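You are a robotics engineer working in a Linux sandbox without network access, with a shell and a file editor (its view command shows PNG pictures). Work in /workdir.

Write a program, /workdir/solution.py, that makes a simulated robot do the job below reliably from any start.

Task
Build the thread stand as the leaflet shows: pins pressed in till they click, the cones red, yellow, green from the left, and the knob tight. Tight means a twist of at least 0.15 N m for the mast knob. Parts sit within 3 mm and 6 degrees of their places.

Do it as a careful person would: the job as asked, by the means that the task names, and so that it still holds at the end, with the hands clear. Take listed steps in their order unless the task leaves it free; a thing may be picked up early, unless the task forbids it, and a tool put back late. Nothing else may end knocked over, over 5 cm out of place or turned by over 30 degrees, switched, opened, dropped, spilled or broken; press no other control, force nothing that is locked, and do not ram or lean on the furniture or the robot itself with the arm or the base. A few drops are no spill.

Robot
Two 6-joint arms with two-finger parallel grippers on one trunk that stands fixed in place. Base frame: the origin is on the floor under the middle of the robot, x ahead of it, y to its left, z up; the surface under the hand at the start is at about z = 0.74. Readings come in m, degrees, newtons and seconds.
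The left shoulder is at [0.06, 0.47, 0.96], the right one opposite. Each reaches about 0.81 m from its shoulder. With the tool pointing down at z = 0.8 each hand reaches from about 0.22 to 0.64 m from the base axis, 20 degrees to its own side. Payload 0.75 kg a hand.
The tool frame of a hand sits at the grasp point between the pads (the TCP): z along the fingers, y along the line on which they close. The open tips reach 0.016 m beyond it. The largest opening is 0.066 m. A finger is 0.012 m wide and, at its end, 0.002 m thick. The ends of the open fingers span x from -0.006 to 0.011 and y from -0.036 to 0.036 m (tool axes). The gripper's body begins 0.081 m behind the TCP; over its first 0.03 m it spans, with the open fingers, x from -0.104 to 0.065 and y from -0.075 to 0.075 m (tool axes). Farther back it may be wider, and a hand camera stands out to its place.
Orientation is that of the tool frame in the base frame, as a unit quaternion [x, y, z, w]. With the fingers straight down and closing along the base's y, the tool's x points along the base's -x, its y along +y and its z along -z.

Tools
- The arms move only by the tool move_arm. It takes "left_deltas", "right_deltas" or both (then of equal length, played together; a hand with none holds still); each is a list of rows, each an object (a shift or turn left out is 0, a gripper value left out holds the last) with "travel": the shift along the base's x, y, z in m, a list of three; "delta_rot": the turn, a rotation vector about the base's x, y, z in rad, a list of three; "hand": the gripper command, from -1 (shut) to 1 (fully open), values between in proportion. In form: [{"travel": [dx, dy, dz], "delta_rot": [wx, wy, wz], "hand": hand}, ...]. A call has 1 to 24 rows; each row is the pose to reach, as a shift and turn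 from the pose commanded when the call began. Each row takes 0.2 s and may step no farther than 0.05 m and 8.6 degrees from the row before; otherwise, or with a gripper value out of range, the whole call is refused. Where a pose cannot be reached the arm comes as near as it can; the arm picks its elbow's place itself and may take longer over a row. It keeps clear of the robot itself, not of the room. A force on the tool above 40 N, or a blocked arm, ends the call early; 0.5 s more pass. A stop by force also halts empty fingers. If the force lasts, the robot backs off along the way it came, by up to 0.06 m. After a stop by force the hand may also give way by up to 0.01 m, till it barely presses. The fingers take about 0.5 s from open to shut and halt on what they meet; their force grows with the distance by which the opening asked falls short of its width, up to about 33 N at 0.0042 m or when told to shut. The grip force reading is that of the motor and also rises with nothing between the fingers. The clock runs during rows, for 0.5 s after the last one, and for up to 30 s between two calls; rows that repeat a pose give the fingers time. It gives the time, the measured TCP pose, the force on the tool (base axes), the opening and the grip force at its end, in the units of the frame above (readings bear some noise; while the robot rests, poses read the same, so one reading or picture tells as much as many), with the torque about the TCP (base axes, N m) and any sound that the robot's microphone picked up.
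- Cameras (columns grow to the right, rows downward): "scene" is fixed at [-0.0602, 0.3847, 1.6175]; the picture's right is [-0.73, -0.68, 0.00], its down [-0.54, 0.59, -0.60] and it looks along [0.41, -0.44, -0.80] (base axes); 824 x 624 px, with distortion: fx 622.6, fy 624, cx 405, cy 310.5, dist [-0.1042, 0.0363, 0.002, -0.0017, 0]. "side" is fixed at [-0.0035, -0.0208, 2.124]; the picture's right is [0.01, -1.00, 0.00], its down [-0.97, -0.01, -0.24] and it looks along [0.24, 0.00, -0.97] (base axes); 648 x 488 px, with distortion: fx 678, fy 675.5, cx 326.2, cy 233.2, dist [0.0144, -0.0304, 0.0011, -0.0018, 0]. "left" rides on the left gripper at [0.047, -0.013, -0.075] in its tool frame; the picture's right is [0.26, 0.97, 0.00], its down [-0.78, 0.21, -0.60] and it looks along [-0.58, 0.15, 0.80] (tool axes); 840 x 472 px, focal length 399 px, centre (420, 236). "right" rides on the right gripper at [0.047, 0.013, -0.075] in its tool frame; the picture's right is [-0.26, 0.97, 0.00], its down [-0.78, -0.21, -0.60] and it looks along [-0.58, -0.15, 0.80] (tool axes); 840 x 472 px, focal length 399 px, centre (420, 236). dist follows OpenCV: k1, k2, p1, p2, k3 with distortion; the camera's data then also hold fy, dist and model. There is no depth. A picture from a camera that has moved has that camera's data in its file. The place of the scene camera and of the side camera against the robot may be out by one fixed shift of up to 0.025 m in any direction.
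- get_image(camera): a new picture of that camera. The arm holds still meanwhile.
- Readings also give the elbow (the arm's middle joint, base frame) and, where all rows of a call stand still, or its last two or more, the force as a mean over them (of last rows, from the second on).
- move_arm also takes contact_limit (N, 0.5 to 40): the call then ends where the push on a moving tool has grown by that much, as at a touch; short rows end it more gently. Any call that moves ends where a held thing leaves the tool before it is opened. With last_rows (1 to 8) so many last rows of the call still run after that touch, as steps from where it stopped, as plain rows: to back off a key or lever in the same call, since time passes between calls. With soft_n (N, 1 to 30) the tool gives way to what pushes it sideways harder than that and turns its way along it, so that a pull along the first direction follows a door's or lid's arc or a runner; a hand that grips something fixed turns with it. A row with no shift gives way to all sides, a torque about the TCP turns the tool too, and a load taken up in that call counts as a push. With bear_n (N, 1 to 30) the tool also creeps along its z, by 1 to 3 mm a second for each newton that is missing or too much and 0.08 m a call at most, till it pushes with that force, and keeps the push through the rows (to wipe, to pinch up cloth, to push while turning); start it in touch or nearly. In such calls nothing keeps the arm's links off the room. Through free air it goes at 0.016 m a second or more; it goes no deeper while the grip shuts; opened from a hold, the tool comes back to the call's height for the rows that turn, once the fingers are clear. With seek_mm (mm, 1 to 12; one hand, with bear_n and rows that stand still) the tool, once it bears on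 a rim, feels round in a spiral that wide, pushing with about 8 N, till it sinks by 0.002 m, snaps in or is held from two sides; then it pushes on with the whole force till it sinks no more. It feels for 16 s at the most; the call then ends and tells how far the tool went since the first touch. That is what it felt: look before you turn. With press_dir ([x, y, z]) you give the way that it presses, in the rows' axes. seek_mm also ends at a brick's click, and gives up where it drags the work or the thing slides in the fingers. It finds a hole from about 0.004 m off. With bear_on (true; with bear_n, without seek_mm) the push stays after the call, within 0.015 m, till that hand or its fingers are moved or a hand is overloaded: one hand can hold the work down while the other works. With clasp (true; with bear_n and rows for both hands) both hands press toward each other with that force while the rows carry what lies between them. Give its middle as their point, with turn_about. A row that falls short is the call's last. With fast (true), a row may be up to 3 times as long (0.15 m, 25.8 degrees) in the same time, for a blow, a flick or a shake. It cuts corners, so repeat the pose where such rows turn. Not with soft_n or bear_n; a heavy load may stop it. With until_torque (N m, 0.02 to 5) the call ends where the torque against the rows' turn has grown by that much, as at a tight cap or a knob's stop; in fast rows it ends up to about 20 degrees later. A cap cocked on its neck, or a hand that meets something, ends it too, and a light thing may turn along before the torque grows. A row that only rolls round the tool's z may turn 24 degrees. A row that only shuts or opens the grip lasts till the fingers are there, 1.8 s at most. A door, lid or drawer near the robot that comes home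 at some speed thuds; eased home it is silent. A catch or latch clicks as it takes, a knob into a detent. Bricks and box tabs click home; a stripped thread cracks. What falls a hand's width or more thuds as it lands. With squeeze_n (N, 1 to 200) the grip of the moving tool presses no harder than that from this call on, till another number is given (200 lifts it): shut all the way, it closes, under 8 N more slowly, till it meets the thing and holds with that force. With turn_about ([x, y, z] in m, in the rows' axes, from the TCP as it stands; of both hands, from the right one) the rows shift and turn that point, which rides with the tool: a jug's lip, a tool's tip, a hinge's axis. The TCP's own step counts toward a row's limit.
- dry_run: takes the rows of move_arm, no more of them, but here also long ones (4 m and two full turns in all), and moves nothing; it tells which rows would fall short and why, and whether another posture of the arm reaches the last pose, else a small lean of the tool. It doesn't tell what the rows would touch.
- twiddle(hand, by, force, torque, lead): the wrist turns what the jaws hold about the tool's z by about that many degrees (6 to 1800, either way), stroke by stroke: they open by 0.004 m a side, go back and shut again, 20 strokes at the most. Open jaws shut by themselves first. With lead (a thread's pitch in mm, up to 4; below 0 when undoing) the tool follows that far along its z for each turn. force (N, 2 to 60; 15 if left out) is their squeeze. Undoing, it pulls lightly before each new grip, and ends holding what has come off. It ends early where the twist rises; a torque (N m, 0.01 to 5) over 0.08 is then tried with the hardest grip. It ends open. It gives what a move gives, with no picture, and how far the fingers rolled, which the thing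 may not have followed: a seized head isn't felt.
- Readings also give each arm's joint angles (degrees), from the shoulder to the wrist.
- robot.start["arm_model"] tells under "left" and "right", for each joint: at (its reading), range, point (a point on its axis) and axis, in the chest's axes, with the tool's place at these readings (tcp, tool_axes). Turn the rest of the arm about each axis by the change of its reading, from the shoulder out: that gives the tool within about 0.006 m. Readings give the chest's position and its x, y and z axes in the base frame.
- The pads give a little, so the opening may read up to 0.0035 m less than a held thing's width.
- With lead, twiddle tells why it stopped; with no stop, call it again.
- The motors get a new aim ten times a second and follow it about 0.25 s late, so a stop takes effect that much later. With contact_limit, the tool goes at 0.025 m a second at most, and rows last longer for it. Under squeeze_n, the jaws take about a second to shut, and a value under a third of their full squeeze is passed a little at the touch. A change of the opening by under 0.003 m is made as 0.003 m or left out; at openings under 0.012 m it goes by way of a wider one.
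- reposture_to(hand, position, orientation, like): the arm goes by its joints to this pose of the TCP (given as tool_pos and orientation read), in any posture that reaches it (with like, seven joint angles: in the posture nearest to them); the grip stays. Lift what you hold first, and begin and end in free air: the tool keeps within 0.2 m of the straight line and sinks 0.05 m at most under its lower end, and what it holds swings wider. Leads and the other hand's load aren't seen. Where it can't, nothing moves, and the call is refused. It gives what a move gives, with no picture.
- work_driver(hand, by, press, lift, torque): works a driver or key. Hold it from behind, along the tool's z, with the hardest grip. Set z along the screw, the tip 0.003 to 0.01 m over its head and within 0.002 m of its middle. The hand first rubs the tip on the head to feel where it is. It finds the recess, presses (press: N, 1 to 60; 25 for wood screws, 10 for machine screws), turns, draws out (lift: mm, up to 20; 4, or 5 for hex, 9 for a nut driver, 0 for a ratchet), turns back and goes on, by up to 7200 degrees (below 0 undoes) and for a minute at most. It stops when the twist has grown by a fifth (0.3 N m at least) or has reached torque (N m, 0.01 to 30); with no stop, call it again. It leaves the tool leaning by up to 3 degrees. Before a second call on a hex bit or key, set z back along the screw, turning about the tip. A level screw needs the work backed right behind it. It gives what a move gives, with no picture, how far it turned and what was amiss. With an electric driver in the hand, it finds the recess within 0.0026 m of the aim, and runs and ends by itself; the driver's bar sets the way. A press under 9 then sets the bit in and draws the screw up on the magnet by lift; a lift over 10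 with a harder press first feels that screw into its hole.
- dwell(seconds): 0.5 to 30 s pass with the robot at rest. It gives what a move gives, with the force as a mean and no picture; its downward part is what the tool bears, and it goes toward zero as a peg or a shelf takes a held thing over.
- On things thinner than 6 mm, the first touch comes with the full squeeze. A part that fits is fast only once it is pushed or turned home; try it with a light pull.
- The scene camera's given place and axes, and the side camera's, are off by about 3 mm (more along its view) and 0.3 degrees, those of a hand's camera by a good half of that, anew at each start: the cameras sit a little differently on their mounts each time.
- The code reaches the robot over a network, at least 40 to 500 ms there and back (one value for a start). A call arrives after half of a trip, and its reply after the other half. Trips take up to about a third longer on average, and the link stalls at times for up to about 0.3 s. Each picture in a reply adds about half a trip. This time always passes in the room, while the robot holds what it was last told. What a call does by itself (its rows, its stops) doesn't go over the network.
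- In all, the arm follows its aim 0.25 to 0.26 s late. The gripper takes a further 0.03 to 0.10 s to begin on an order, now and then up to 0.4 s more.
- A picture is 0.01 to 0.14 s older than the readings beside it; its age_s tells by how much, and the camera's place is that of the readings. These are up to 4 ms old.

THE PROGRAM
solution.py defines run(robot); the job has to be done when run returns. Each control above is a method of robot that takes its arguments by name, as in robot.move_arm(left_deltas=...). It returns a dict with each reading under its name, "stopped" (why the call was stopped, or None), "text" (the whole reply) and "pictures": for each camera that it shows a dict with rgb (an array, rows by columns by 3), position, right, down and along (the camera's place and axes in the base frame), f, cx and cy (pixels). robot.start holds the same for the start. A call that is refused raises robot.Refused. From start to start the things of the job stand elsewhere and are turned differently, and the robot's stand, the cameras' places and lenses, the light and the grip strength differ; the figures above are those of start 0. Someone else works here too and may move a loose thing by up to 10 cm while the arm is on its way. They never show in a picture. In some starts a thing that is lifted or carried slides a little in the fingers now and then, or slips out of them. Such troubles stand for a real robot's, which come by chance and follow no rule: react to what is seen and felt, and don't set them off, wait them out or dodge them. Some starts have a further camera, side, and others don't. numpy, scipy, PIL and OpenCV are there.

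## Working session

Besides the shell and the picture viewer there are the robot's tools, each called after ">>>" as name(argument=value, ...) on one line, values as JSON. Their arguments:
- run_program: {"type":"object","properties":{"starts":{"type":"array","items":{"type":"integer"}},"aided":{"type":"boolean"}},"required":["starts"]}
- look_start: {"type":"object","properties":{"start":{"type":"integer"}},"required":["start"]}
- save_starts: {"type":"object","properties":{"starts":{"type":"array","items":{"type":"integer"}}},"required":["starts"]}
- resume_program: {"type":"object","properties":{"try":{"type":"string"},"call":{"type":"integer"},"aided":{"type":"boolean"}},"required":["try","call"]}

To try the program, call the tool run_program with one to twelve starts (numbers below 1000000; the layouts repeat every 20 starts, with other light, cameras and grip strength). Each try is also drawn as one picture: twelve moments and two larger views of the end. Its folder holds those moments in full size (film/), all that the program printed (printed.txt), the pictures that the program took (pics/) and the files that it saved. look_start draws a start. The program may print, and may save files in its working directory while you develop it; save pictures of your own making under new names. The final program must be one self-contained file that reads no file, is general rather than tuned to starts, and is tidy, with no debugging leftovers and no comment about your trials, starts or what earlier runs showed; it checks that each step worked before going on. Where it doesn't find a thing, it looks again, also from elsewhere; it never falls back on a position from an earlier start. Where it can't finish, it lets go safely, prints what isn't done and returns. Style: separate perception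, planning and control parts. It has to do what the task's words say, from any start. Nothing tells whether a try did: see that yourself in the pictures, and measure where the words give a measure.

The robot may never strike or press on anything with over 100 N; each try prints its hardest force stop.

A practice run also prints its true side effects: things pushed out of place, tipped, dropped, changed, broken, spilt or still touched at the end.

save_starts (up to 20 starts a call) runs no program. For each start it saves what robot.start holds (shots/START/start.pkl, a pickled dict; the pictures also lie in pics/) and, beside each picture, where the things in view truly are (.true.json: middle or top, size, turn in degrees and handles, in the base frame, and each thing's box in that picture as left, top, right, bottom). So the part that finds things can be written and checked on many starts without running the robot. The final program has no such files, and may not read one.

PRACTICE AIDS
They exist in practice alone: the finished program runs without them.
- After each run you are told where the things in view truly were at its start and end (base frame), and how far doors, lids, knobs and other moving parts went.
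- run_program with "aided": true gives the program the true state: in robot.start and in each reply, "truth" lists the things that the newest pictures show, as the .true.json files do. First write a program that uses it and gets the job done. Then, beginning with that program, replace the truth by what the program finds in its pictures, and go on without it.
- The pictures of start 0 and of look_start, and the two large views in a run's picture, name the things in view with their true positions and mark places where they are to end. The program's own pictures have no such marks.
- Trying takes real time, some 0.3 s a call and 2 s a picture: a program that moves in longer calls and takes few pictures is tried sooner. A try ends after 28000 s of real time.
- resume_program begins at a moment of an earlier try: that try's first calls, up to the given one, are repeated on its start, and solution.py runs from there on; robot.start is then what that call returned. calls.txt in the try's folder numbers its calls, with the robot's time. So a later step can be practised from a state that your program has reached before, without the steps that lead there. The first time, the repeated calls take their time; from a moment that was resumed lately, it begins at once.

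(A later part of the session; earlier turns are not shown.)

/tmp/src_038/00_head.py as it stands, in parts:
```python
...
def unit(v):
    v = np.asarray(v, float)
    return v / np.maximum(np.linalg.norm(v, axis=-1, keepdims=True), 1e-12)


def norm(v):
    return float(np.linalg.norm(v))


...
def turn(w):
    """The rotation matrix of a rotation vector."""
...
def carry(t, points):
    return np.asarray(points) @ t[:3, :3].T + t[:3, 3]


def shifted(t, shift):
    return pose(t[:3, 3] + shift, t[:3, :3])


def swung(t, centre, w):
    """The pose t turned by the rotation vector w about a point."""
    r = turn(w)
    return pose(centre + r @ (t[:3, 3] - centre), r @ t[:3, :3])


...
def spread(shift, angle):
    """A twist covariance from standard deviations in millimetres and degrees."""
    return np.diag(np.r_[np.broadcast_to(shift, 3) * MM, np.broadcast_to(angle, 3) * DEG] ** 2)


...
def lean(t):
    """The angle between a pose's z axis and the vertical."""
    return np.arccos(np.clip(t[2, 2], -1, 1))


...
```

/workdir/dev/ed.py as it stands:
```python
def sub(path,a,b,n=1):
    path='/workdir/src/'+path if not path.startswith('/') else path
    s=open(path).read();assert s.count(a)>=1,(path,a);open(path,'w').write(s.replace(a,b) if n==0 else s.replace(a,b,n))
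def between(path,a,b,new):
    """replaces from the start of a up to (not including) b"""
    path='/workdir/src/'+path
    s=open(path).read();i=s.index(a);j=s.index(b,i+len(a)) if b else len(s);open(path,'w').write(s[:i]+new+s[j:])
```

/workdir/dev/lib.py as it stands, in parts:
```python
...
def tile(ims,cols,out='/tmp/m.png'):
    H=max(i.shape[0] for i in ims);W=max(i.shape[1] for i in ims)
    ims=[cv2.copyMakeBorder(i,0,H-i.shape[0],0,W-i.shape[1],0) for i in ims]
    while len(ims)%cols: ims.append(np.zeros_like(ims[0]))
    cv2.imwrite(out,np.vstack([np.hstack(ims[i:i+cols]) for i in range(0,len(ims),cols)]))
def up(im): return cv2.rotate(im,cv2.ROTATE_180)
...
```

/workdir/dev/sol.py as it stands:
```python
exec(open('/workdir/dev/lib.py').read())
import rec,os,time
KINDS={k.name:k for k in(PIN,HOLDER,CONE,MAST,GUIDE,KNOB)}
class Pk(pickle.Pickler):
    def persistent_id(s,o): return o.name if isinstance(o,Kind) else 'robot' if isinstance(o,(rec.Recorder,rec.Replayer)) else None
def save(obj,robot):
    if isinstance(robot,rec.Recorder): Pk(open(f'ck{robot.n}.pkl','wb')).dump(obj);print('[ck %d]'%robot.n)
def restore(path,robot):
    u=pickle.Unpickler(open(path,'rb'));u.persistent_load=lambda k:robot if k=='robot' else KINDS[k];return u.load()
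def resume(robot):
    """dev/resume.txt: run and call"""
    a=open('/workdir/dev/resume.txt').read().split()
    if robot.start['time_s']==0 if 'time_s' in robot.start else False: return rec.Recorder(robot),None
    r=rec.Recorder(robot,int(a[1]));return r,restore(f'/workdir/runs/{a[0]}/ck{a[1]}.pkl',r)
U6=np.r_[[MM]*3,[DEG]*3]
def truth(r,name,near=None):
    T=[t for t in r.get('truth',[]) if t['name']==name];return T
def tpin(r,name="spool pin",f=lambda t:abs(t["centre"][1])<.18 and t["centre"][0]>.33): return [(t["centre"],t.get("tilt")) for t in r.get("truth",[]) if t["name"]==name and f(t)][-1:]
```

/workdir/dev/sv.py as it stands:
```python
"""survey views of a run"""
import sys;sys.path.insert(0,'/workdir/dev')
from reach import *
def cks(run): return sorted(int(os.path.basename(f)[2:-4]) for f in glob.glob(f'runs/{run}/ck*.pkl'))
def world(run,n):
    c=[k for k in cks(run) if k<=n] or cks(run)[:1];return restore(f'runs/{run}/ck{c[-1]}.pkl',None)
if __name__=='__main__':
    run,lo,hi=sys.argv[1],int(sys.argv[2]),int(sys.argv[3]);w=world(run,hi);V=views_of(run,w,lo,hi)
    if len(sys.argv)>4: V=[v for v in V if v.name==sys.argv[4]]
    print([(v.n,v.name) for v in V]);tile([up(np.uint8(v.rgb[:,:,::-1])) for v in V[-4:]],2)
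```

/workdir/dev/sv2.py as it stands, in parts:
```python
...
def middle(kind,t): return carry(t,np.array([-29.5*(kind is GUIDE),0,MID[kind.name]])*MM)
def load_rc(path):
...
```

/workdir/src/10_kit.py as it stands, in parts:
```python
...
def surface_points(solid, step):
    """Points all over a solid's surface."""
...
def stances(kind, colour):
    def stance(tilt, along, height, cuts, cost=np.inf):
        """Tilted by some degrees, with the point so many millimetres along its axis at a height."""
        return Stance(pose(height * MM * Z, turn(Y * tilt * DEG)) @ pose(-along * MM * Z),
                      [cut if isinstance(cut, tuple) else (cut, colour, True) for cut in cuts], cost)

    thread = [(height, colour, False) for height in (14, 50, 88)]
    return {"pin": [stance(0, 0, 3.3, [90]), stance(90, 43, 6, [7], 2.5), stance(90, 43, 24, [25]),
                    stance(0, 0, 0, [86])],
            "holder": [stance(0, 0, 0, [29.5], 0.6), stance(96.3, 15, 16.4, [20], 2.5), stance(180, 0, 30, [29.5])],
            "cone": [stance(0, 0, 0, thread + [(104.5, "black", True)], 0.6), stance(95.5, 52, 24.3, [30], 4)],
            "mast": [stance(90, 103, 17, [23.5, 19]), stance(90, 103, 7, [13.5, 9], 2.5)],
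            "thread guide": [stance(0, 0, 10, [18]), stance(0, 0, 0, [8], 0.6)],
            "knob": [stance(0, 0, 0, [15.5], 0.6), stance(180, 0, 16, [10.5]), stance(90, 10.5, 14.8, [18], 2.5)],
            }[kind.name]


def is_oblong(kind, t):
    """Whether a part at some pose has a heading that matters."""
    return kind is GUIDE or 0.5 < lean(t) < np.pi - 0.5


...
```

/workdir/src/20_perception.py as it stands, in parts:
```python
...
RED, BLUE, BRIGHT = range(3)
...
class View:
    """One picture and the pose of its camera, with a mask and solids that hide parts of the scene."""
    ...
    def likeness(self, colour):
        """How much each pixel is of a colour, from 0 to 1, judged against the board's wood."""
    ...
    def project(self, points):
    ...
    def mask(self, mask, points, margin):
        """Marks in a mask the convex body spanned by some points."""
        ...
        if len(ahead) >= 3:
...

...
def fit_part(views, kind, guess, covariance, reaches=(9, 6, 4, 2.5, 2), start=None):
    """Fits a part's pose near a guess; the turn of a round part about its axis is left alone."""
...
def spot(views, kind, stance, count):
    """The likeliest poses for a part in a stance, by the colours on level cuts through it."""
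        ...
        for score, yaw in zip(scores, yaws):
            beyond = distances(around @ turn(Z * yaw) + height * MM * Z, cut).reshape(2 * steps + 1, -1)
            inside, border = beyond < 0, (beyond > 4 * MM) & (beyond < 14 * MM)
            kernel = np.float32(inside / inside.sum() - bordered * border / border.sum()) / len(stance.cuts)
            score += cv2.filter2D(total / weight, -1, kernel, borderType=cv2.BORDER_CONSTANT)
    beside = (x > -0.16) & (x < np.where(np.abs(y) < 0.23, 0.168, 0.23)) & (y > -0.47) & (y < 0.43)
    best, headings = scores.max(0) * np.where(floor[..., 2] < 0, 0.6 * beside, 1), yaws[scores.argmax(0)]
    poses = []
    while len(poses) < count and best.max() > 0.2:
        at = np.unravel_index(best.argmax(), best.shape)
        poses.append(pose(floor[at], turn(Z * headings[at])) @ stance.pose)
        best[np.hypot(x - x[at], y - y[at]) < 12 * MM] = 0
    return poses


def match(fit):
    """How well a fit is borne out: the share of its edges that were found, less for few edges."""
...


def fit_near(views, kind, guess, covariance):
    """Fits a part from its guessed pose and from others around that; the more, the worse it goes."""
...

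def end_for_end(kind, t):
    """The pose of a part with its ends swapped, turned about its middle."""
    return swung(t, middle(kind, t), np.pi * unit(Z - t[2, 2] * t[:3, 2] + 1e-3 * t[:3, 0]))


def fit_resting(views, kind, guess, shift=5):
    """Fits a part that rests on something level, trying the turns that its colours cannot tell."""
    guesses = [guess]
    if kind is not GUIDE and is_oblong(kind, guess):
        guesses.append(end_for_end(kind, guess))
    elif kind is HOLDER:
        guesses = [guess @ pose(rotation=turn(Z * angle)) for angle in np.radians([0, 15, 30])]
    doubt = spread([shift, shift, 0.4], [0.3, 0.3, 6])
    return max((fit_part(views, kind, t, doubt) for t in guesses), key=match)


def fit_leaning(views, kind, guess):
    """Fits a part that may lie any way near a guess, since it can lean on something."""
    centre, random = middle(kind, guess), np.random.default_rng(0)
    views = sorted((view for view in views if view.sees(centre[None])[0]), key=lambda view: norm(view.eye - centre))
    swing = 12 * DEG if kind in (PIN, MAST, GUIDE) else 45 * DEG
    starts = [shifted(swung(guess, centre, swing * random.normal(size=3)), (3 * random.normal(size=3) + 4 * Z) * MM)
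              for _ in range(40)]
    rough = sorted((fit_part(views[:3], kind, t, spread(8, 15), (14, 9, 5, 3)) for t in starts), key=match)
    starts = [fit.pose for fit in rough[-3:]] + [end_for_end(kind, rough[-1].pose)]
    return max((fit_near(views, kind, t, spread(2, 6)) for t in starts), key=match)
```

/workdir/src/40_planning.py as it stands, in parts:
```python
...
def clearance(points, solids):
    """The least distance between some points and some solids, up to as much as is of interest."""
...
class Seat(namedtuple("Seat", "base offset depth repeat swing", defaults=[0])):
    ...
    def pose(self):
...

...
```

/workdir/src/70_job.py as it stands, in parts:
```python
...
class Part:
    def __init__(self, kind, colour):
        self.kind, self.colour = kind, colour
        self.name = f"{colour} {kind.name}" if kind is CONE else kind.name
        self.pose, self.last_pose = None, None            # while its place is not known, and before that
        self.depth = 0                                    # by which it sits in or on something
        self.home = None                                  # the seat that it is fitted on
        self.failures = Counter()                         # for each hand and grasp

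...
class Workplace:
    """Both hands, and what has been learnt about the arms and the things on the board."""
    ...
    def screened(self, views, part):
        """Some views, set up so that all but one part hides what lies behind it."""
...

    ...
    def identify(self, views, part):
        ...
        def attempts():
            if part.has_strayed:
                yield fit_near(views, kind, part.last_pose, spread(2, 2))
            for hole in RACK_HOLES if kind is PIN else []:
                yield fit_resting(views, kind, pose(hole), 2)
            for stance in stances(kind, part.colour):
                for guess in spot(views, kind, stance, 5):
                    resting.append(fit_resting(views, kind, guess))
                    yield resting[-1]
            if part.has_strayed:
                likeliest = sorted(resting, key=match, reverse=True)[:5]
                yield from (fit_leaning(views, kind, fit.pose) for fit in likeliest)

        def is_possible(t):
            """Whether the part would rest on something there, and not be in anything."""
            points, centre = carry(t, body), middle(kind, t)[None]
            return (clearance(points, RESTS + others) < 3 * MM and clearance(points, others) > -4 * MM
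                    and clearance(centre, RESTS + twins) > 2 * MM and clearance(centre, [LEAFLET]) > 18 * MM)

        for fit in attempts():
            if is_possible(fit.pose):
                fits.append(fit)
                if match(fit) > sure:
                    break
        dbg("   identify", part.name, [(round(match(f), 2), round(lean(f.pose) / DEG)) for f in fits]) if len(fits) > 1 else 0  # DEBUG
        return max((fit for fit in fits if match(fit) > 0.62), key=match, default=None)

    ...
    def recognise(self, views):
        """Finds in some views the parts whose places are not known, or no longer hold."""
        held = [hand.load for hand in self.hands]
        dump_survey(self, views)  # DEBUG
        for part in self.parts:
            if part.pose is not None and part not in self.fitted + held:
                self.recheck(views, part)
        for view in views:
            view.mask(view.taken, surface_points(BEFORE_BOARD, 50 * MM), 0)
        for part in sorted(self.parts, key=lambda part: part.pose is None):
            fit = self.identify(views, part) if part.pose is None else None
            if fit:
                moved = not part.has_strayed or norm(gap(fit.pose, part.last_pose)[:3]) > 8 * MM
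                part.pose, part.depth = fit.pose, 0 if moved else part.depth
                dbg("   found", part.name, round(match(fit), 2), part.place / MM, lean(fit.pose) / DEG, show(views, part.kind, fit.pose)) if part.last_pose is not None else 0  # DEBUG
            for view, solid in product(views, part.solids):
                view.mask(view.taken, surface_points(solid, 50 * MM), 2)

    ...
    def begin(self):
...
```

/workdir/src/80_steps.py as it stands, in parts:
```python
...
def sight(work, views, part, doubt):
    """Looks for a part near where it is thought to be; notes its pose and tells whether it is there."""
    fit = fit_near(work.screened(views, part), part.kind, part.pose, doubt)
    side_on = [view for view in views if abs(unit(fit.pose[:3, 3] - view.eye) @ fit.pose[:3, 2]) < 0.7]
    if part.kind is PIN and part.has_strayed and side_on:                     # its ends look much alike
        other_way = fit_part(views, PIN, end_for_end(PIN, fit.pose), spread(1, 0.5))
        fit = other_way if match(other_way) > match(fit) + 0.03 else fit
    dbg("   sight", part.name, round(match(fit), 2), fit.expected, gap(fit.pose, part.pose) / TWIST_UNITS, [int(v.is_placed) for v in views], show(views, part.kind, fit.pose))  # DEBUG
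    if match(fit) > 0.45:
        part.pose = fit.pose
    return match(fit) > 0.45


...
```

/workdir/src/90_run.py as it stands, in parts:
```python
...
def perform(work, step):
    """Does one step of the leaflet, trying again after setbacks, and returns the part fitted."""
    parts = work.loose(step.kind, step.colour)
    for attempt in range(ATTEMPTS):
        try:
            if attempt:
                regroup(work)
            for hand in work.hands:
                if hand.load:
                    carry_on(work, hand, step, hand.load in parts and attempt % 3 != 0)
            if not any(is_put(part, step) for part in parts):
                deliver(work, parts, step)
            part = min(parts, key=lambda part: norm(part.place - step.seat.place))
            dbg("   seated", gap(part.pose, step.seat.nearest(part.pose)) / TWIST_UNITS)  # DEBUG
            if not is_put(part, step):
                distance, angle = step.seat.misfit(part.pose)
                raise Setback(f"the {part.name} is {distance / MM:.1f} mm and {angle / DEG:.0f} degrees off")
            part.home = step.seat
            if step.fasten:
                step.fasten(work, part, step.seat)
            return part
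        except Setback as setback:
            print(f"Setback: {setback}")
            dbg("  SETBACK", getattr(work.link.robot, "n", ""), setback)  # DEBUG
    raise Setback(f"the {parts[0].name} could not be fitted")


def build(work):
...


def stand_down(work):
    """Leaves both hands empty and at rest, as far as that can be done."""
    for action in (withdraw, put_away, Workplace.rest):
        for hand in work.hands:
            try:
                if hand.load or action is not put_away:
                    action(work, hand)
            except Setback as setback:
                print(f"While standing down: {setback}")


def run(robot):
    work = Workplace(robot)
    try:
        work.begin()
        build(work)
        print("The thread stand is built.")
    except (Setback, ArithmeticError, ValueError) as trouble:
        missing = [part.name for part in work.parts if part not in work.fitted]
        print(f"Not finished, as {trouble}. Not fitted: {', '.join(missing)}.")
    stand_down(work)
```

```bash
cat /tmp/bash_jobs.1000/5499b352aad6/stdout /tmp/bash_jobs.1000/5499b352aad6/stderr
```

```text
038_start16/rc1054.pkl 26s mas:0.85/1.4 t90/90
038_start16/rc1151.pkl 32s thr:0.91/0.6 t0/0
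038_start16/rc1251.pkl 15s kno:0.85/0.7 t0/0
038_start16/rc44.pkl 14s red:0.93/0.9 yel:0.95/1.3 gre:0.91/0.2 thr:0.90/0.7 mas:0.83/1.0 hol:0.89/0.4 hol:0.92/0.4 hol:0.88/0.4 kno:0.88/0.6 pin:0.88/1.0 pin:0.88/0.9 pin:0.86/1.0
038_start16/rc466.pkl 116s pin:0.74/0.7 t91/90
038_start18/rc1132.pkl 2s kno:0.84/0.8 t1/0
038_start18/rc169.pkl 53s pin:0.82/1.5 t1/0
038_start18/rc43.pkl 14s red:0.94/0.8 yel:0.92/1.0 gre:0.92/0.9 thr:0.90/0.9 mas:0.84/1.1 hol:0.87/0.2 hol:0.90/0.4 hol:0.90/0.1 kno:0.87/0.4 pin:0.86/0.7 pin:0.85/0.9 pin:0.80/0.8
038_start18/rc492.pkl 22s hol:0.92/0.7 t0/0
038_start18/rc711.pkl 3s yel:0.95/1.2 t0/0
038_start18/rc882.pkl 27s mas:0.87/1.0 t90/90
038_start18/rc985.pkl 31s thr:0.90/0.7 t0/0
038_start19/rc236.pkl 50s pin:0.85/0.6 t103/103
038_start19/rc44.pkl 15s red:0.95/1.0 yel:0.94/0.9 gre:0.92/0.8 thr:0.91/1.0 mas:0.83/1.1 hol:0.86/0.3 hol:0.84/0.5 hol:0.82/0.3 kno:0.78/0.3 pin:0.87/0.7 pin:0.88/0.7 pin:0.76/1.0
038_start19/rc555.pkl 24s hol:0.86/0.7 t0/0
038_start19/rc858.pkl 28s mas:0.86/0.5 t90/90
038_start19/rc965.pkl 35s thr:0.91/0.7 t0/0
038_start23/rc93.pkl 108s pin:0.80/1.0 t105/104
038_start23/rc119.pkl 81s pin:0.67/470.6 t112/104
038_start23/rc353.pkl 121s pin:--
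038_start23/rc379.pkl 96s pin:0.75/198.0 t117/0
038_start23/rc427.pkl 99s pin:--
038_start23/rc453.pkl 64s pin:--
038_start23/rc574.pkl 107s pin:0.66/205.6 t68/0
038_start21/rc93.pkl 180s pin:0.74/2.2 t87/90
```

```bash
cd /workdir; cat > /tmp/a.py <<'EOF'
import sys;sys.path.insert(0,'/workdir/dev')
from sv2 import *
import sol
sol.dump_survey=lambda *a:0
for path in sys.argv[1:]:
    w,V,T=load_rc(path);print(path,len(V))
    part=[p for p in w.parts if p.pose is None][0];w.screened(V,part)
    for v in V: v.mask(v.taken, surface_points(BEFORE_BOARD, 50 * MM), 0)
    for v,s in product(V,[s for p in w.parts for s in p.solids]): v.mask(v.taken,surface_points(s,50*MM),2)
    c=[np.array(c) for n,c,t in T if 'pin' in n and t>20][0]
    for st in stances(PIN,'grey'):
      o=[]
      for g in spot(V,PIN,st,5):
        f=fit_resting(V,PIN,g);o.append((np.round(sol.middle(PIN,g)[:2]/MM).astype(int).tolist(),round(match(f),2),int(f.expected)))
      print(o)
    ims=[]
    for v in V:
        im=np.uint8(v.rgb[:,:,::-1]).copy();l=v.likeness('grey');im[...,2]=np.maximum(im[...,2],np.uint8(255*l*(v.taken==0)*(v.hidden==0)));im[v.taken>0]//=2
        u=v.project(c[None])[0]
        if np.abs(u).max()<2000: cv2.circle(im,tuple(np.int32(u)),60,(0,255,0),2)
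        ims.append(cv2.resize(up(im),None,fx=.55,fy=.55))
    tile(ims,4)
EOF
python /tmp/a.py runs/038_start23/rc574.pkl runs/038_start23/rc427.pkl
```

```text
runs/038_start23/rc574.pkl 12
[([-2, 136], 0.12, 207), ([158, 396], 0.27, 101), ([24, 136], 0.11, 301), ([154, -394], 0.15, 119), ([132, -192], 0.37, 364)]
[([24, 126], 0.19, 351), ([36, 128], 0.18, 349), ([12, 124], 0.13, 360), ([-160, 8], 0.26, 151), ([-160, -3], 0.3, 154)]
[([-156, 221], 0.37, 154), ([-156, 232], 0.35, 146), ([-156, 209], 0.32, 179), ([-156, 244], 0.4, 119), ([18, 126], 0.14, 399)]
[([166, 394], 0.27, 91), ([166, 362], 0.25, 153), ([-2, 136], 0.13, 198), ([-148, 242], 0.13, 149), ([166, 374], 0.32, 94)]
runs/038_start23/rc427.pkl 12
[([200, -462], 0.08, 60), ([-46, 138], 0.2, 303), ([-44, -298], 0.22, 191), ([74, -320], 0.18, 204), ([130, -204], 0.31, 279)]
[([-58, -90], 0.28, 290), ([-58, -101], 0.32, 296), ([-160, 125], 0.29, 85), ([-160, 136], 0.36, 78), ([-160, 113], 0.31, 86)]
[([-60, -96], 0.17, 282), ([-60, -107], 0.26, 292), ([-60, -84], 0.2, 270), ([12, 80], 0.16, 381), ([24, 80], 0.15, 380)]
[([202, -464], 0.09, 65), ([-44, 138], 0.2, 291), ([76, -320], 0.2, 208), ([-14, 80], 0.31, 205), ([134, -204], 0.3, 279)]
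```

View /tmp/m.png

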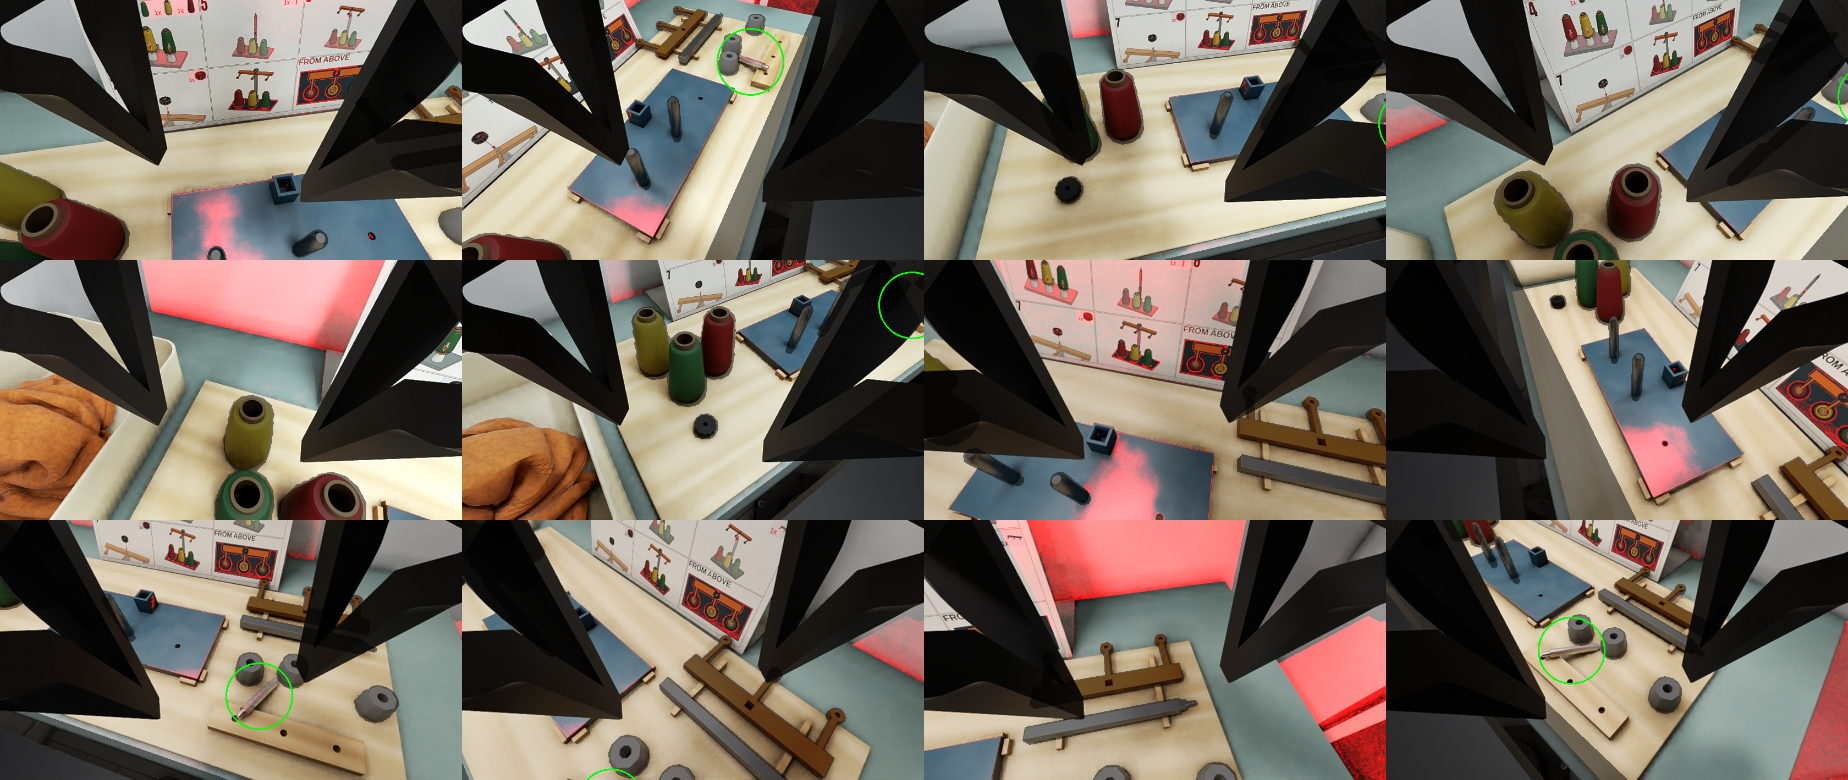

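```bash
cd /workdir; cat > /tmp/a.py <<'EOF'
import sys;sys.path.insert(0,'/workdir/dev')
from sv2 import *
import sol
sol.dump_survey=lambda *a:0
like0=View.likeness
def like(s,c):
    if c in COLOURS: return like0(s,c)
    like0(s,'grey');t=s.channels['tones']
    if 'd' not in s.channels:
        b=cv2.GaussianBlur(s.rgb,(0,0),.8);m=cv2.medianBlur(np.uint8(s.rgb),51);d=np.log(b+8)-np.log(np.float32(m)+8);s.channels['d']=d
    d=s.channels['d'];n=np.linalg.norm(d,axis=2)/1.73
    odd=np.clip((n-.08)/.12,0,1)
    if c=='odd': return odd
    if c=='oddgrey': return odd*np.clip((t[...,BLUE]+.03)/.08,0,1)*np.clip((t[...,RED]+.28)/.08,0,1)
    if c=='oddg2': return odd*np.clip((t[...,BLUE]+.1)/.15,0,1)*np.clip((t[...,RED]+.22)/.08,0,1)*np.clip((t[...,BRIGHT]+1.8)/.3,0,1)
View.likeness=like
for path in sys.argv[1:]:
    w,V,T=load_rc(path)
    lost=[p for p in w.parts if p.pose is None]
    C=[(np.array(c),t) for n,c,t in T if 'pin' in n and t>20]
    if len(lost)!=1 or lost[0].kind is not PIN or not C: continue
    part=lost[0];w.screened(V,part);c=C[0][0]
    for v in V: v.mask(v.taken, surface_points(BEFORE_BOARD, 50 * MM), 0)
    for v,s in product(V,[s for p in w.parts for s in p.solids]): v.mask(v.taken,surface_points(s,50*MM),2)
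    o=[]
    for col in ('grey','odd','oddgrey','oddg2'):
      r=[]
      for st in stances(PIN,col)[1:3]:
        d=[norm((sol.middle(PIN,g)-c)[:2])/MM for g in spot(V,PIN,st,12)];r.append(next((str(i) for i,x in enumerate(d) if x<16),'-'))
      o.append(col+' '+'/'.join(r))
    print(path[5:],np.round(c/MM),C[0][1],'  '.join(o),flush=True)
EOF
(python /tmp/a.py runs/038_start*/rc*.pkl > /tmp/o1 & python /tmp/a.py runs/037_start*/rc*.pkl >/tmp/o2; wait) 2>&1; cat /tmp/o1 /tmp/o2
```

```text
038_start16/rc466.pkl [ -64. -310.    6.] 90 grey 0/0  odd 0/0  oddgrey 0/0  oddg2 0/0
038_start19/rc236.pkl [ -60. -310.   14.] 103 grey 0/0  odd -/-  oddgrey -/3  oddg2 0/1
038_start21/rc93.pkl [ -72. -144.    6.] 90 grey 0/2  odd 0/-  oddgrey 0/1  oddg2 0/8
038_start22/rc163.pkl [-102. -216.   20.] 90 grey 0/0  odd 0/0  oddgrey 0/0  oddg2 0/0
038_start23/rc119.pkl [ -65. -222.   15.] 104 grey -/-  odd -/-  oddgrey -/0  oddg2 -/0
038_start23/rc353.pkl [ -65. -222.   15.] 104 grey -/4  odd -/-  oddgrey -/-  oddg2 -/-
038_start23/rc379.pkl [ -65. -222.   15.] 104 grey 10/-  odd -/-  oddgrey -/0  oddg2 -/0
038_start23/rc427.pkl [ -65. -222.   15.] 104 grey -/6  odd -/-  oddgrey -/-  oddg2 -/-
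038_start23/rc453.pkl [ -65. -222.   15.] 104 grey 10/-  odd -/-  oddgrey -/0  oddg2 -/0
038_start23/rc488.pkl [ -65. -222.   15.] 104 grey -/3  odd -/-  oddgrey -/-  oddg2 -/-
038_start23/rc514.pkl [ -65. -222.   15.] 104 grey 3/-  odd -/-  oddgrey -/0  oddg2 -/0
038_start23/rc548.pkl [ -65. -222.   15.] 104 grey -/3  odd -/-  oddgrey -/-  oddg2 -/-
038_start23/rc574.pkl [ -65. -222.   15.] 104 grey 9/-  odd -/-  oddgrey -/0  oddg2 -/0
038_start23/rc93.pkl [ -65. -222.   15.] 104 grey -/4  odd -/10  oddgrey -/-  oddg2 -/-
037_start15/rc92.pkl [-102. -154.   16.] 105 grey -/0  odd 0/2  oddgrey -/0  oddg2 11/0
037_start16/rc272.pkl [ -60. -309.    6.] 90 grey 0/0  odd 0/6  oddgrey 0/0  oddg2 0/0
037_start16/rc314.pkl [ -60. -309.    6.] 90 grey 0/0  odd 0/6  oddgrey 0/0  oddg2 0/0
037_start16/rc340.pkl [ -60. -309.    6.] 90 grey 0/10  odd 0/-  oddgrey 0/0  oddg2 0/1
037_start18/rc233.pkl [-17.  49.  22.] 90 grey 0/0  odd 0/6  oddgrey 0/0  oddg2 0/0
037_start19/rc234.pkl [ -77. -295.   28.] 75 grey -/0  odd -/-  oddgrey -/0  oddg2 -/0
037_start21/rc93.pkl [ -72. -143.    6.] 90 grey 0/0  odd 0/-  oddgrey 0/2  oddg2 0/3
```

```bash
cd /workdir; python - <<'EOF'
s=open('/tmp/a.py').read()
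s=s.replace("for col in ('grey','odd','oddgrey','oddg2'):","for col in ('grey','oddgrey','oddg2','oddg3'):").replace("for st in stances(PIN,col)[1:3]:","for st in [Stance(pose(h*MM*Z,turn(Y*90*DEG))@pose(-43*MM*Z),[(h+1,col,True)],0) for h in (6,15,24)]:")
s=s.replace("View.likeness=like","    if c=='oddg3': return np.clip((n-.05)/.1,0,1)*np.clip((t[...,BLUE]+.02)/.1,0,1)*np.clip((t[...,RED]+.22)/.08,0,1)\nView.likeness=like")
open('/tmp/a.py','w').write(s)
EOF
sed -i 's/best.max() > 0.2:/best.max() > 0.12:/' src/20_perception.py
(python /tmp/a.py runs/038_start23/rc*.pkl > /tmp/o1 & python /tmp/a.py runs/038_start{16,19,21,22}/rc*.pkl runs/037_start*/rc*.pkl >/tmp/o2; wait) 2>&1; cat /tmp/o1 /tmp/o2
```

```text
038_start23/rc119.pkl [ -65. -222.   15.] 104 grey -/2/-  oddgrey -/1/0  oddg2 -/0/0  oddg3 0/0/0
038_start23/rc353.pkl [ -65. -222.   15.] 104 grey -/4/4  oddgrey -/-/-  oddg2 -/-/-  oddg3 -/9/9
038_start23/rc379.pkl [ -65. -222.   15.] 104 grey 10/1/-  oddgrey -/1/0  oddg2 -/0/0  oddg3 0/0/0
038_start23/rc427.pkl [ -65. -222.   15.] 104 grey -/4/6  oddgrey -/-/-  oddg2 -/-/-  oddg3 -/6/6
038_start23/rc453.pkl [ -65. -222.   15.] 104 grey 10/2/-  oddgrey -/1/0  oddg2 -/0/0  oddg3 0/0/0
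038_start23/rc488.pkl [ -65. -222.   15.] 104 grey -/4/3  oddgrey -/-/-  oddg2 -/-/-  oddg3 -/8/9
038_start23/rc514.pkl [ -65. -222.   15.] 104 grey 3/2/-  oddgrey -/1/0  oddg2 -/0/0  oddg3 0/0/0
038_start23/rc548.pkl [ -65. -222.   15.] 104 grey -/3/3  oddgrey -/-/-  oddg2 -/-/-  oddg3 -/8/9
038_start23/rc574.pkl [ -65. -222.   15.] 104 grey 9/0/-  oddgrey -/0/0  oddg2 -/0/0  oddg3 0/0/0
038_start23/rc93.pkl [ -65. -222.   15.] 104 grey -/4/4  oddgrey -/-/-  oddg2 -/-/-  oddg3 -/10/11
038_start16/rc466.pkl [ -64. -310.    6.] 90 grey 0/0/0  oddgrey 0/0/0  oddg2 0/0/0  oddg3 0/0/0
038_start19/rc236.pkl [ -60. -310.   14.] 103 grey 0/0/0  oddgrey -/0/3  oddg2 0/0/1  oddg3 0/0/0
038_start21/rc93.pkl [ -72. -144.    6.] 90 grey 0/0/2  oddgrey 0/0/1  oddg2 0/0/8  oddg3 0/0/3
038_start22/rc163.pkl [-102. -216.   20.] 90 grey 0/0/0  oddgrey 0/0/0  oddg2 0/0/0  oddg3 0/0/0
037_start15/rc92.pkl [-102. -154.   16.] 105 grey -/0/0  oddgrey -/0/0  oddg2 11/0/0  oddg3 0/0/0
037_start16/rc272.pkl [ -60. -309.    6.] 90 grey 0/0/0  oddgrey 0/0/0  oddg2 0/0/0  oddg3 0/0/0
037_start16/rc314.pkl [ -60. -309.    6.] 90 grey 0/0/0  oddgrey 0/0/0  oddg2 0/0/0  oddg3 0/0/0
037_start16/rc340.pkl [ -60. -309.    6.] 90 grey 0/0/10  oddgrey 0/0/0  oddg2 0/0/1  oddg3 0/0/1
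037_start18/rc233.pkl [-17.  49.  22.] 90 grey 0/0/0  oddgrey 0/0/0  oddg2 0/0/0  oddg3 0/0/0
037_start19/rc234.pkl [ -77. -295.   28.] 75 grey -/5/0  oddgrey -/6/0  oddg2 -/0/0  oddg3 0/0/0
037_start21/rc93.pkl [ -72. -143.    6.] 90 grey 0/0/0  oddgrey 0/0/2  oddg2 0/0/3  oddg3 0/0/1
```

```bash
cd /workdir; cat > /tmp/e.py <<'EOF'
import sys;sys.path.insert(0,'/workdir/dev')
from ed import *
sub('20_perception.py','best.max() > 0.12:','best.max() > 0.16:')
sub('10_kit.py','''stance(90, 43, 6, [7], 2.5), stance(90, 43, 24, [25]),
                    stance(0, 0, 0, [86])],''','''stance(90, 43, 6, [7], 2.5), stance(90, 43, 15, [16]),
                    stance(90, 43, 24, [25]), stance(0, 0, 0, [86])],''')
sub('70_job.py','spot(views, kind, stance, 5)','spot(views, kind, stance, 7)')
sub('70_job.py','reverse=True)[:5]','reverse=True)[:4]')
sub('70_job.py','round(lean(f.pose) / DEG)) for f in fits])','round(lean(f.pose) / DEG), int(f.expected)) for f in fits if match(f) > 0.5])')
EOF
python /tmp/e.py;(python dev/sv3.py -v runs/038_start23/rc{93,119,353}.pkl &  python dev/sv3.py -v runs/038_start23/rc{379,427,574}.pkl; wait) 2>&1 | cut -c1-250
```

```text
   identify pin [(0.58, 90, 240), (0.73, 120, 95), (0.68, 113, 91), (0.68, 60, 97)]
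   found pin 0.73 [-156.72  183.12   37.29] 120.46504344729614 None
038_start23/rc379.pkl 58s pin:0.73/198.0 t120/0
   identify pin [(0.6, 90, 171), (0.51, 90, 196), (0.86, 104, 183)]
   found pin 0.86 [-102.57 -204.35   24.97] 103.75833341902401 None
038_start23/rc427.pkl 41s pin:0.86/1.0 t104/104
   identify pin [(0.58, 90, 240), (0.84, 104, 194)]
   found pin 0.84 [-102.68 -203.96   24.78] 103.82285721410673 None
038_start23/rc574.pkl 44s pin:0.84/0.8 t104/104
   identify pin [(0.53, 90, 159), (0.52, 90, 188), (0.8, 105, 180)]
   found pin 0.8 [-102.27 -204.43   25.65] 104.68847484574707 None
038_start23/rc93.pkl 76s pin:0.80/1.0 t105/104
   identify pin [(0.56, 90, 237), (0.8, 104, 194), (0.69, 112, 92)]
   found pin 0.8 [-102.8  -203.92   24.65] 103.62119306934689 None
038_start23/rc119.pkl 73s pin:0.80/0.7 t104/104
   identify pin [(0.57, 90, 170), (0.53, 94, 104)]
038_start23/rc353.pkl 101s pin:--
```

```bash
cd /workdir; cat > /tmp/a.py <<'EOF'
import sys;sys.path.insert(0,'/workdir/dev')
from sv2 import *
import sol
for path in sys.argv[1:]:
    w,V,T=load_rc(path)
    part=[p for p in w.parts if p.pose is None][0];w.screened(V,part)
    for v in V: v.mask(v.taken, surface_points(BEFORE_BOARD, 50 * MM), 0)
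    for v,s in product(V,[s for p in w.parts for s in p.solids]): v.mask(v.taken,surface_points(s,50*MM),2)
    c=[np.array(c) for n,c,t in T if 'pin' in n and t>20][0]
    R=[fit_resting(V,PIN,g) for st in stances(PIN,'grey') for g in spot(V,PIN,st,7)]
    R.sort(key=match,reverse=True)
    print([(round(match(f),2),int(f.expected),round(norm(sol.middle(PIN,f.pose)-c)/MM)) for f in R[:8]])
    for f in R[:8]:
        if norm(sol.middle(PIN,f.pose)-c)<.025:
            t=time.time();l=fit_leaning(V,PIN,f.pose);print('  ',(sol.middle(PIN,f.pose)-c)/MM,f.pose[:3,2],round(match(l),2),l.expected,(sol.middle(PIN,l.pose)-c)/MM,l.pose[:3,2],round(time.time()-t))
EOF
python /tmp/a.py runs/038_start23/rc379.pkl > /tmp/o1 & python /tmp/a.py runs/038_start23/rc353.pkl; wait; cat /tmp/o1
```

```text
[(0.58, 573, 393), (0.57, 170, 1), (0.49, 197, 10), (0.44, 124, 361), (0.38, 100, 359), (0.33, 295, 122), (0.32, 286, 200), (0.32, 378, 157)]
   [-1.26 -0.09  0.14] [ 0.87 -0.49  0.  ] 0.8 181 [ 0.24 -0.66 -0.59] [ 0.87 -0.42 -0.25] 8
   [ 0.35 -4.    8.67] [-0.86  0.52 -0.  ] 0.68 163 [10.21 -6.87  0.04] [-0.87  0.48  0.15] 13
[(0.58, 240, 2), (0.54, 139, 449), (0.54, 128, 475), (0.53, 136, 457), (0.52, 149, 94), (0.51, 149, 459), (0.46, 167, 439), (0.44, 160, 451)]
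   [ 1.3  -1.13 -0.56] [-0.85  0.52 -0.  ] 0.81 177 [ 9.23 -4.84 -2.92] [-0.87  0.42  0.25] 8
```

```bash
cd /workdir; cat > /tmp/e.py <<'EOF'
import sys;sys.path.insert(0,'/workdir/dev')
from ed import *
between('20_perception.py','def end_for_end(','def fit_resting(','''def turned_round(kind, t):
    """The pose of a part turned half round the vertical through its middle."""
    return swung(t, middle(kind, t), np.pi * Z)


def right_way_up(views, fit):
    """The fit of a pin, or a clearly better one with its ends swapped, since they look much alike."""
    swapped = [fit.pose @ pose((PIN_LENGTH + share * PEG_LENGTH) * Z, turn(np.pi * X)) for share in (0, 0.5, 1)]
    other = max((fit_part(views, PIN, t, spread(1.5, 1)) for t in swapped), key=match)
    return other if match(other) > match(fit) + 0.02 else fit


''')
sub('20_perception.py','guesses.append(end_for_end(kind, guess))','guesses.append(turned_round(kind, guess))')
between('20_perception.py','    starts = [fit.pose for fit in rough[-3:]]',None,'''    fit = max((fit_near(views, kind, fit.pose, spread(2, 6)) for fit in rough[-3:]), key=match)
    return right_way_up(views, fit) if kind is PIN else fit
''')
sub('20_perception.py','''    starts = [shifted(swung(guess, centre, swing * random.normal(size=3)), (3 * random.normal(size=3) + 4 * Z) * MM)
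              for _ in range(40)]''','''    starts = [shifted(swung(t, centre, swing * random.normal(size=3)), (3 * random.normal(size=3) + 2 * Z) * MM)
              for t in [guess, turned_round(kind, guess)] * 24]''')
between('80_steps.py','    side_on = [','    dbg("   sight"','''    is_side_on = any(abs(unit(part.place - view.eye) @ part.pose[:3, 2]) < 0.7 for view in views)
    if part.kind is PIN and part.has_strayed and is_side_on:
        fit = right_way_up(views, fit)
''')
sub('70_job.py','''                yield from (fit_leaning(views, kind, fit.pose) for fit in likeliest)''','''                leaning = (fit_leaning(views, kind, fit.pose) for fit in likeliest)
                yield from (fit for fit in leaning if fit.expected > 110)''')
sub('70_job.py','''            if is_possible(fit.pose):''','''            dbg("      try", round(match(fit), 2), fit.expected, middle(kind, fit.pose) / MM, clearance(carry(fit.pose, body), others) / MM, is_possible(fit.pose)) if match(fit) > 0.62 and part.has_strayed else 0  # DEBUG
            if is_possible(fit.pose):''')
EOF
python /tmp/e.py;(python dev/sv3.py -v runs/038_start23/rc{353,453,488}.pkl &  python dev/sv3.py -v runs/038_start23/rc{379,514,548}.pkl; wait) 2>&1 | cut -c1-250
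```

```text
      try 0.83 194 [ -65.16 -222.32   14.63] 3.04663297099645 True
   identify pin [(0.58, 90, 240), (0.83, 104, 194)]
   found pin 0.83 [-103.21 -203.91   24.93] 103.69975746916558 None
038_start23/rc379.pkl 56s pin:0.83/0.5 t104/104
      try 0.68 159 [ -65.31 -220.27    5.83] 3.2900200643082163 True
      try 0.84 194 [ -64.83 -222.33   14.45] 2.765630227636061 True
   identify pin [(0.68, 90, 159), (0.56, 90, 233), (0.84, 104, 194)]
   found pin 0.84 [-102.87 -203.95   24.81] 103.78029311573292 None
038_start23/rc514.pkl 55s pin:0.84/0.7 t104/104
      try 0.81 183 [ -64.95 -222.49   14.72] 2.598373226259571 True
      try 0.81 182 [ -65.1  -222.39   14.78] 2.772534141884976 True
      try 0.82 185 [ -64.93 -222.51   14.52] 2.455032757698535 True
      try 0.71 534 [177.55  87.94   3.2 ] 25.0 False
   identify pin [(0.6, 90, 169), (0.53, 90, 167), (0.53, 90, 195), (0.81, 104, 183), (0.81, 104, 182), (0.82, 104, 185)]
   found pin 0.82 [-102.99 -204.05   24.69] 103.51405985084605 None
038_start23/rc548.pkl 93s pin:0.82/0.7 t104/104
      try 0.65 496 [172.41  90.56   9.37] 25.0 False
      try 0.81 184 [ -64.86 -222.57   14.43] 2.5211854742521362 True
      try 0.76 184 [ -64.62 -222.76   14.24] 2.211252086719975 True
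   identify pin [(0.57, 90, 170), (0.81, 104, 184), (0.76, 104, 184)]
   found pin 0.81 [-102.85 -204.19   24.95] 103.99222669696138 None
038_start23/rc353.pkl 110s pin:0.81/0.8 t104/104
      try 0.62 141 [-157.69 -237.06   27.27] 25.0 False
      try 0.84 195 [ -64.99 -222.53   14.43] 2.846403617622912 True
   identify pin [(0.55, 90, 233), (0.84, 104, 195)]
   found pin 0.84 [-102.99 -204.14   24.92] 103.94560452731739 None
038_start23/rc453.pkl 50s pin:0.84/0.8 t104/104
      try 0.8 182 [ -64.79 -222.61   14.71] 2.4015824870204474 True
      try 0.64 453 [173.23  96.79   8.66] 25.0 False
      try 0.81 184 [ -64.82 -222.61   14.71] 2.43868752513789 True
   identify pin [(0.61, 90, 171), (0.51, 90, 197), (0.8, 104, 182), (0.81, 104, 184)]
   found pin 0.81 [-102.84 -204.37   25.41] 104.23161746402909 None
038_start23/rc488.pkl 86s pin:0.81/0.7 t104/104
```

```bash
cd /workdir; cat > /tmp/e.py <<'EOF'
import sys;sys.path.insert(0,'/workdir/dev')
from ed import *
sub('80_steps.py','''    if part.kind is PIN and part.has_strayed and is_side_on:
        fit = right_way_up(views, fit)
''','''    if part.may_be_swapped and is_side_on:
        fit, part.may_be_swapped = right_way_up(views, fit), len(views) < 3
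''')
sub('70_job.py','''        self.failures = Counter() ''','''        self.may_be_swapped = False                       # end for end, if it was found lying
        self.failures = Counter() ''')
sub('70_job.py','''                part.pose, part.depth = fit.pose, 0 if moved else part.depth
''','''                part.pose, part.depth = fit.pose, 0 if moved else part.depth
                part.may_be_swapped = part.kind is PIN and is_oblong(PIN, fit.pose)
''')
between('90_run.py','def stand_down(',None,'''def stand_down(work):
    """Leaves both hands empty and at rest, as far as that can be done."""
    for action, hand in product((withdraw, put_away, Workplace.rest), work.hands):
        try:
            if hand.load or action is not put_away:
                action(work, hand)
        except (Setback, ValueError) as trouble:
            print(f"While standing down: {trouble}")


def run(robot):
    work = Workplace(robot)
    try:
        work.begin()
        build(work)
        print("The thread stand is built.")
    except (Setback, ValueError) as trouble:
        missing = [part.name for part in work.parts if part not in work.fitted]
        print(f"Not finished, as {trouble}. Not fitted: {', '.join(missing)}.")
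    finally:
        stand_down(work)
''')
sub('90_run.py','''        except Setback as setback:
            print(f"Setback: {setback}")''','''        except (Setback, ValueError) as setback:
            print(f"Setback: {setback}")''')
EOF
python /tmp/e.py; cat > dev/build.py <<'EOF'
import glob,sys
s=''.join(l for f in sorted(glob.glob('/workdir/src/*.py')) for l in open(f) if '# DEBUG' not in l)
open(sys.argv[1] if len(sys.argv)>1 else '/workdir/solution.py','w').write(s)
for i,l in enumerate(s.split('\n')):
    if len(l)>115: print(i+1,len(l),l)
print(s.count('\n'),'lines')
EOF
python dev/build.py /tmp/built.py; python -m pyflakes /tmp/built.py 2>&1 | head
```

```text
318 121     return [prism_edges(polygon(36.3 * MM, 8, 0), polygon(29.7 * MM, 8, HOLDER_HEIGHT), eye, 3.5 * MM), mouth(bore, eye)]
337 116                   ring(centre + top, 8 * MM, 10, 0.6, 2 * np.pi - 0.6), mouth(ring(centre + top, 3.5 * MM, 8), eye)]
351 120 HOLDER = Kind("holder", [cylinder(19 * MM, 0, 15 * MM), cylinder(16.5 * MM, 0, HOLDER_HEIGHT)], holder_edges, np.pi / 4)
352 116 CONE = Kind("cone", [cylinder(r * MM, 0, z * MM) for r, z in ((28, 35), (25.5, 58), (23, 80), (21, 96), (13, 105))],
373 116             "holder": [stance(0, 0, 0, [29.5], 0.6), stance(96.3, 15, 16.4, [20], 2.5), stance(180, 0, 30, [29.5])],
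495 117         return np.prod([np.clip((tones[..., tone] - no) / (yes - no), 0, 1) for tone, no, yes in COLOURS[colour]], 0)
852 116     views = sorted((view for view in views if view.sees(centre[None])[0]), key=lambda view: norm(view.eye - centre))
955 117         return inverse(nudged(self.first_stand, self.state[:6])) @ shifted(swung(pose(), foot, twist[3:]), twist[:3])
1026 118         near = np.all([np.abs(row - middle) < half for row, middle, half in zip(across, solid.pose[:3, 3], reach)], 0)
1098 116     for lift, draw in np.radians([(0, 0), (4, 0), (8, 0), (14, 0), (22, 0), (22, 25), (32, 0), (32, 30), (45, 30)]):
1694 121             view.screens = view.arm_screens + [s._replace(half=s.half - 0.5 * MM * is_low(s)) for s in self.things(part)]
1722 119             doubt = np.linalg.slogdet(self.calibration.camera(hand.name, v.q)[1])[1] if good else -2 * norm(v.q[3:6:2])
1742 133                 best = min(choice, key=lambda v: hand.arm.strain(v.q) + abs(wrapped(heading(v.tool @ pose(rotation=DOWN)) - bearing))
2016 118     views = [work.look(hand)] + watch(work, hand, carry(pin.pose, np.outer([20, 40, 60, 80], Z) * MM), [hand.tool], 1)
2125 117         goal = shifted(swung(hand.tool, carry(hand.tool, self.grip), Z * np.clip(-angle, -4 * DEG, 4 * DEG)), -aside)
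2357 lines
python3.13: No module named pyflakes
```

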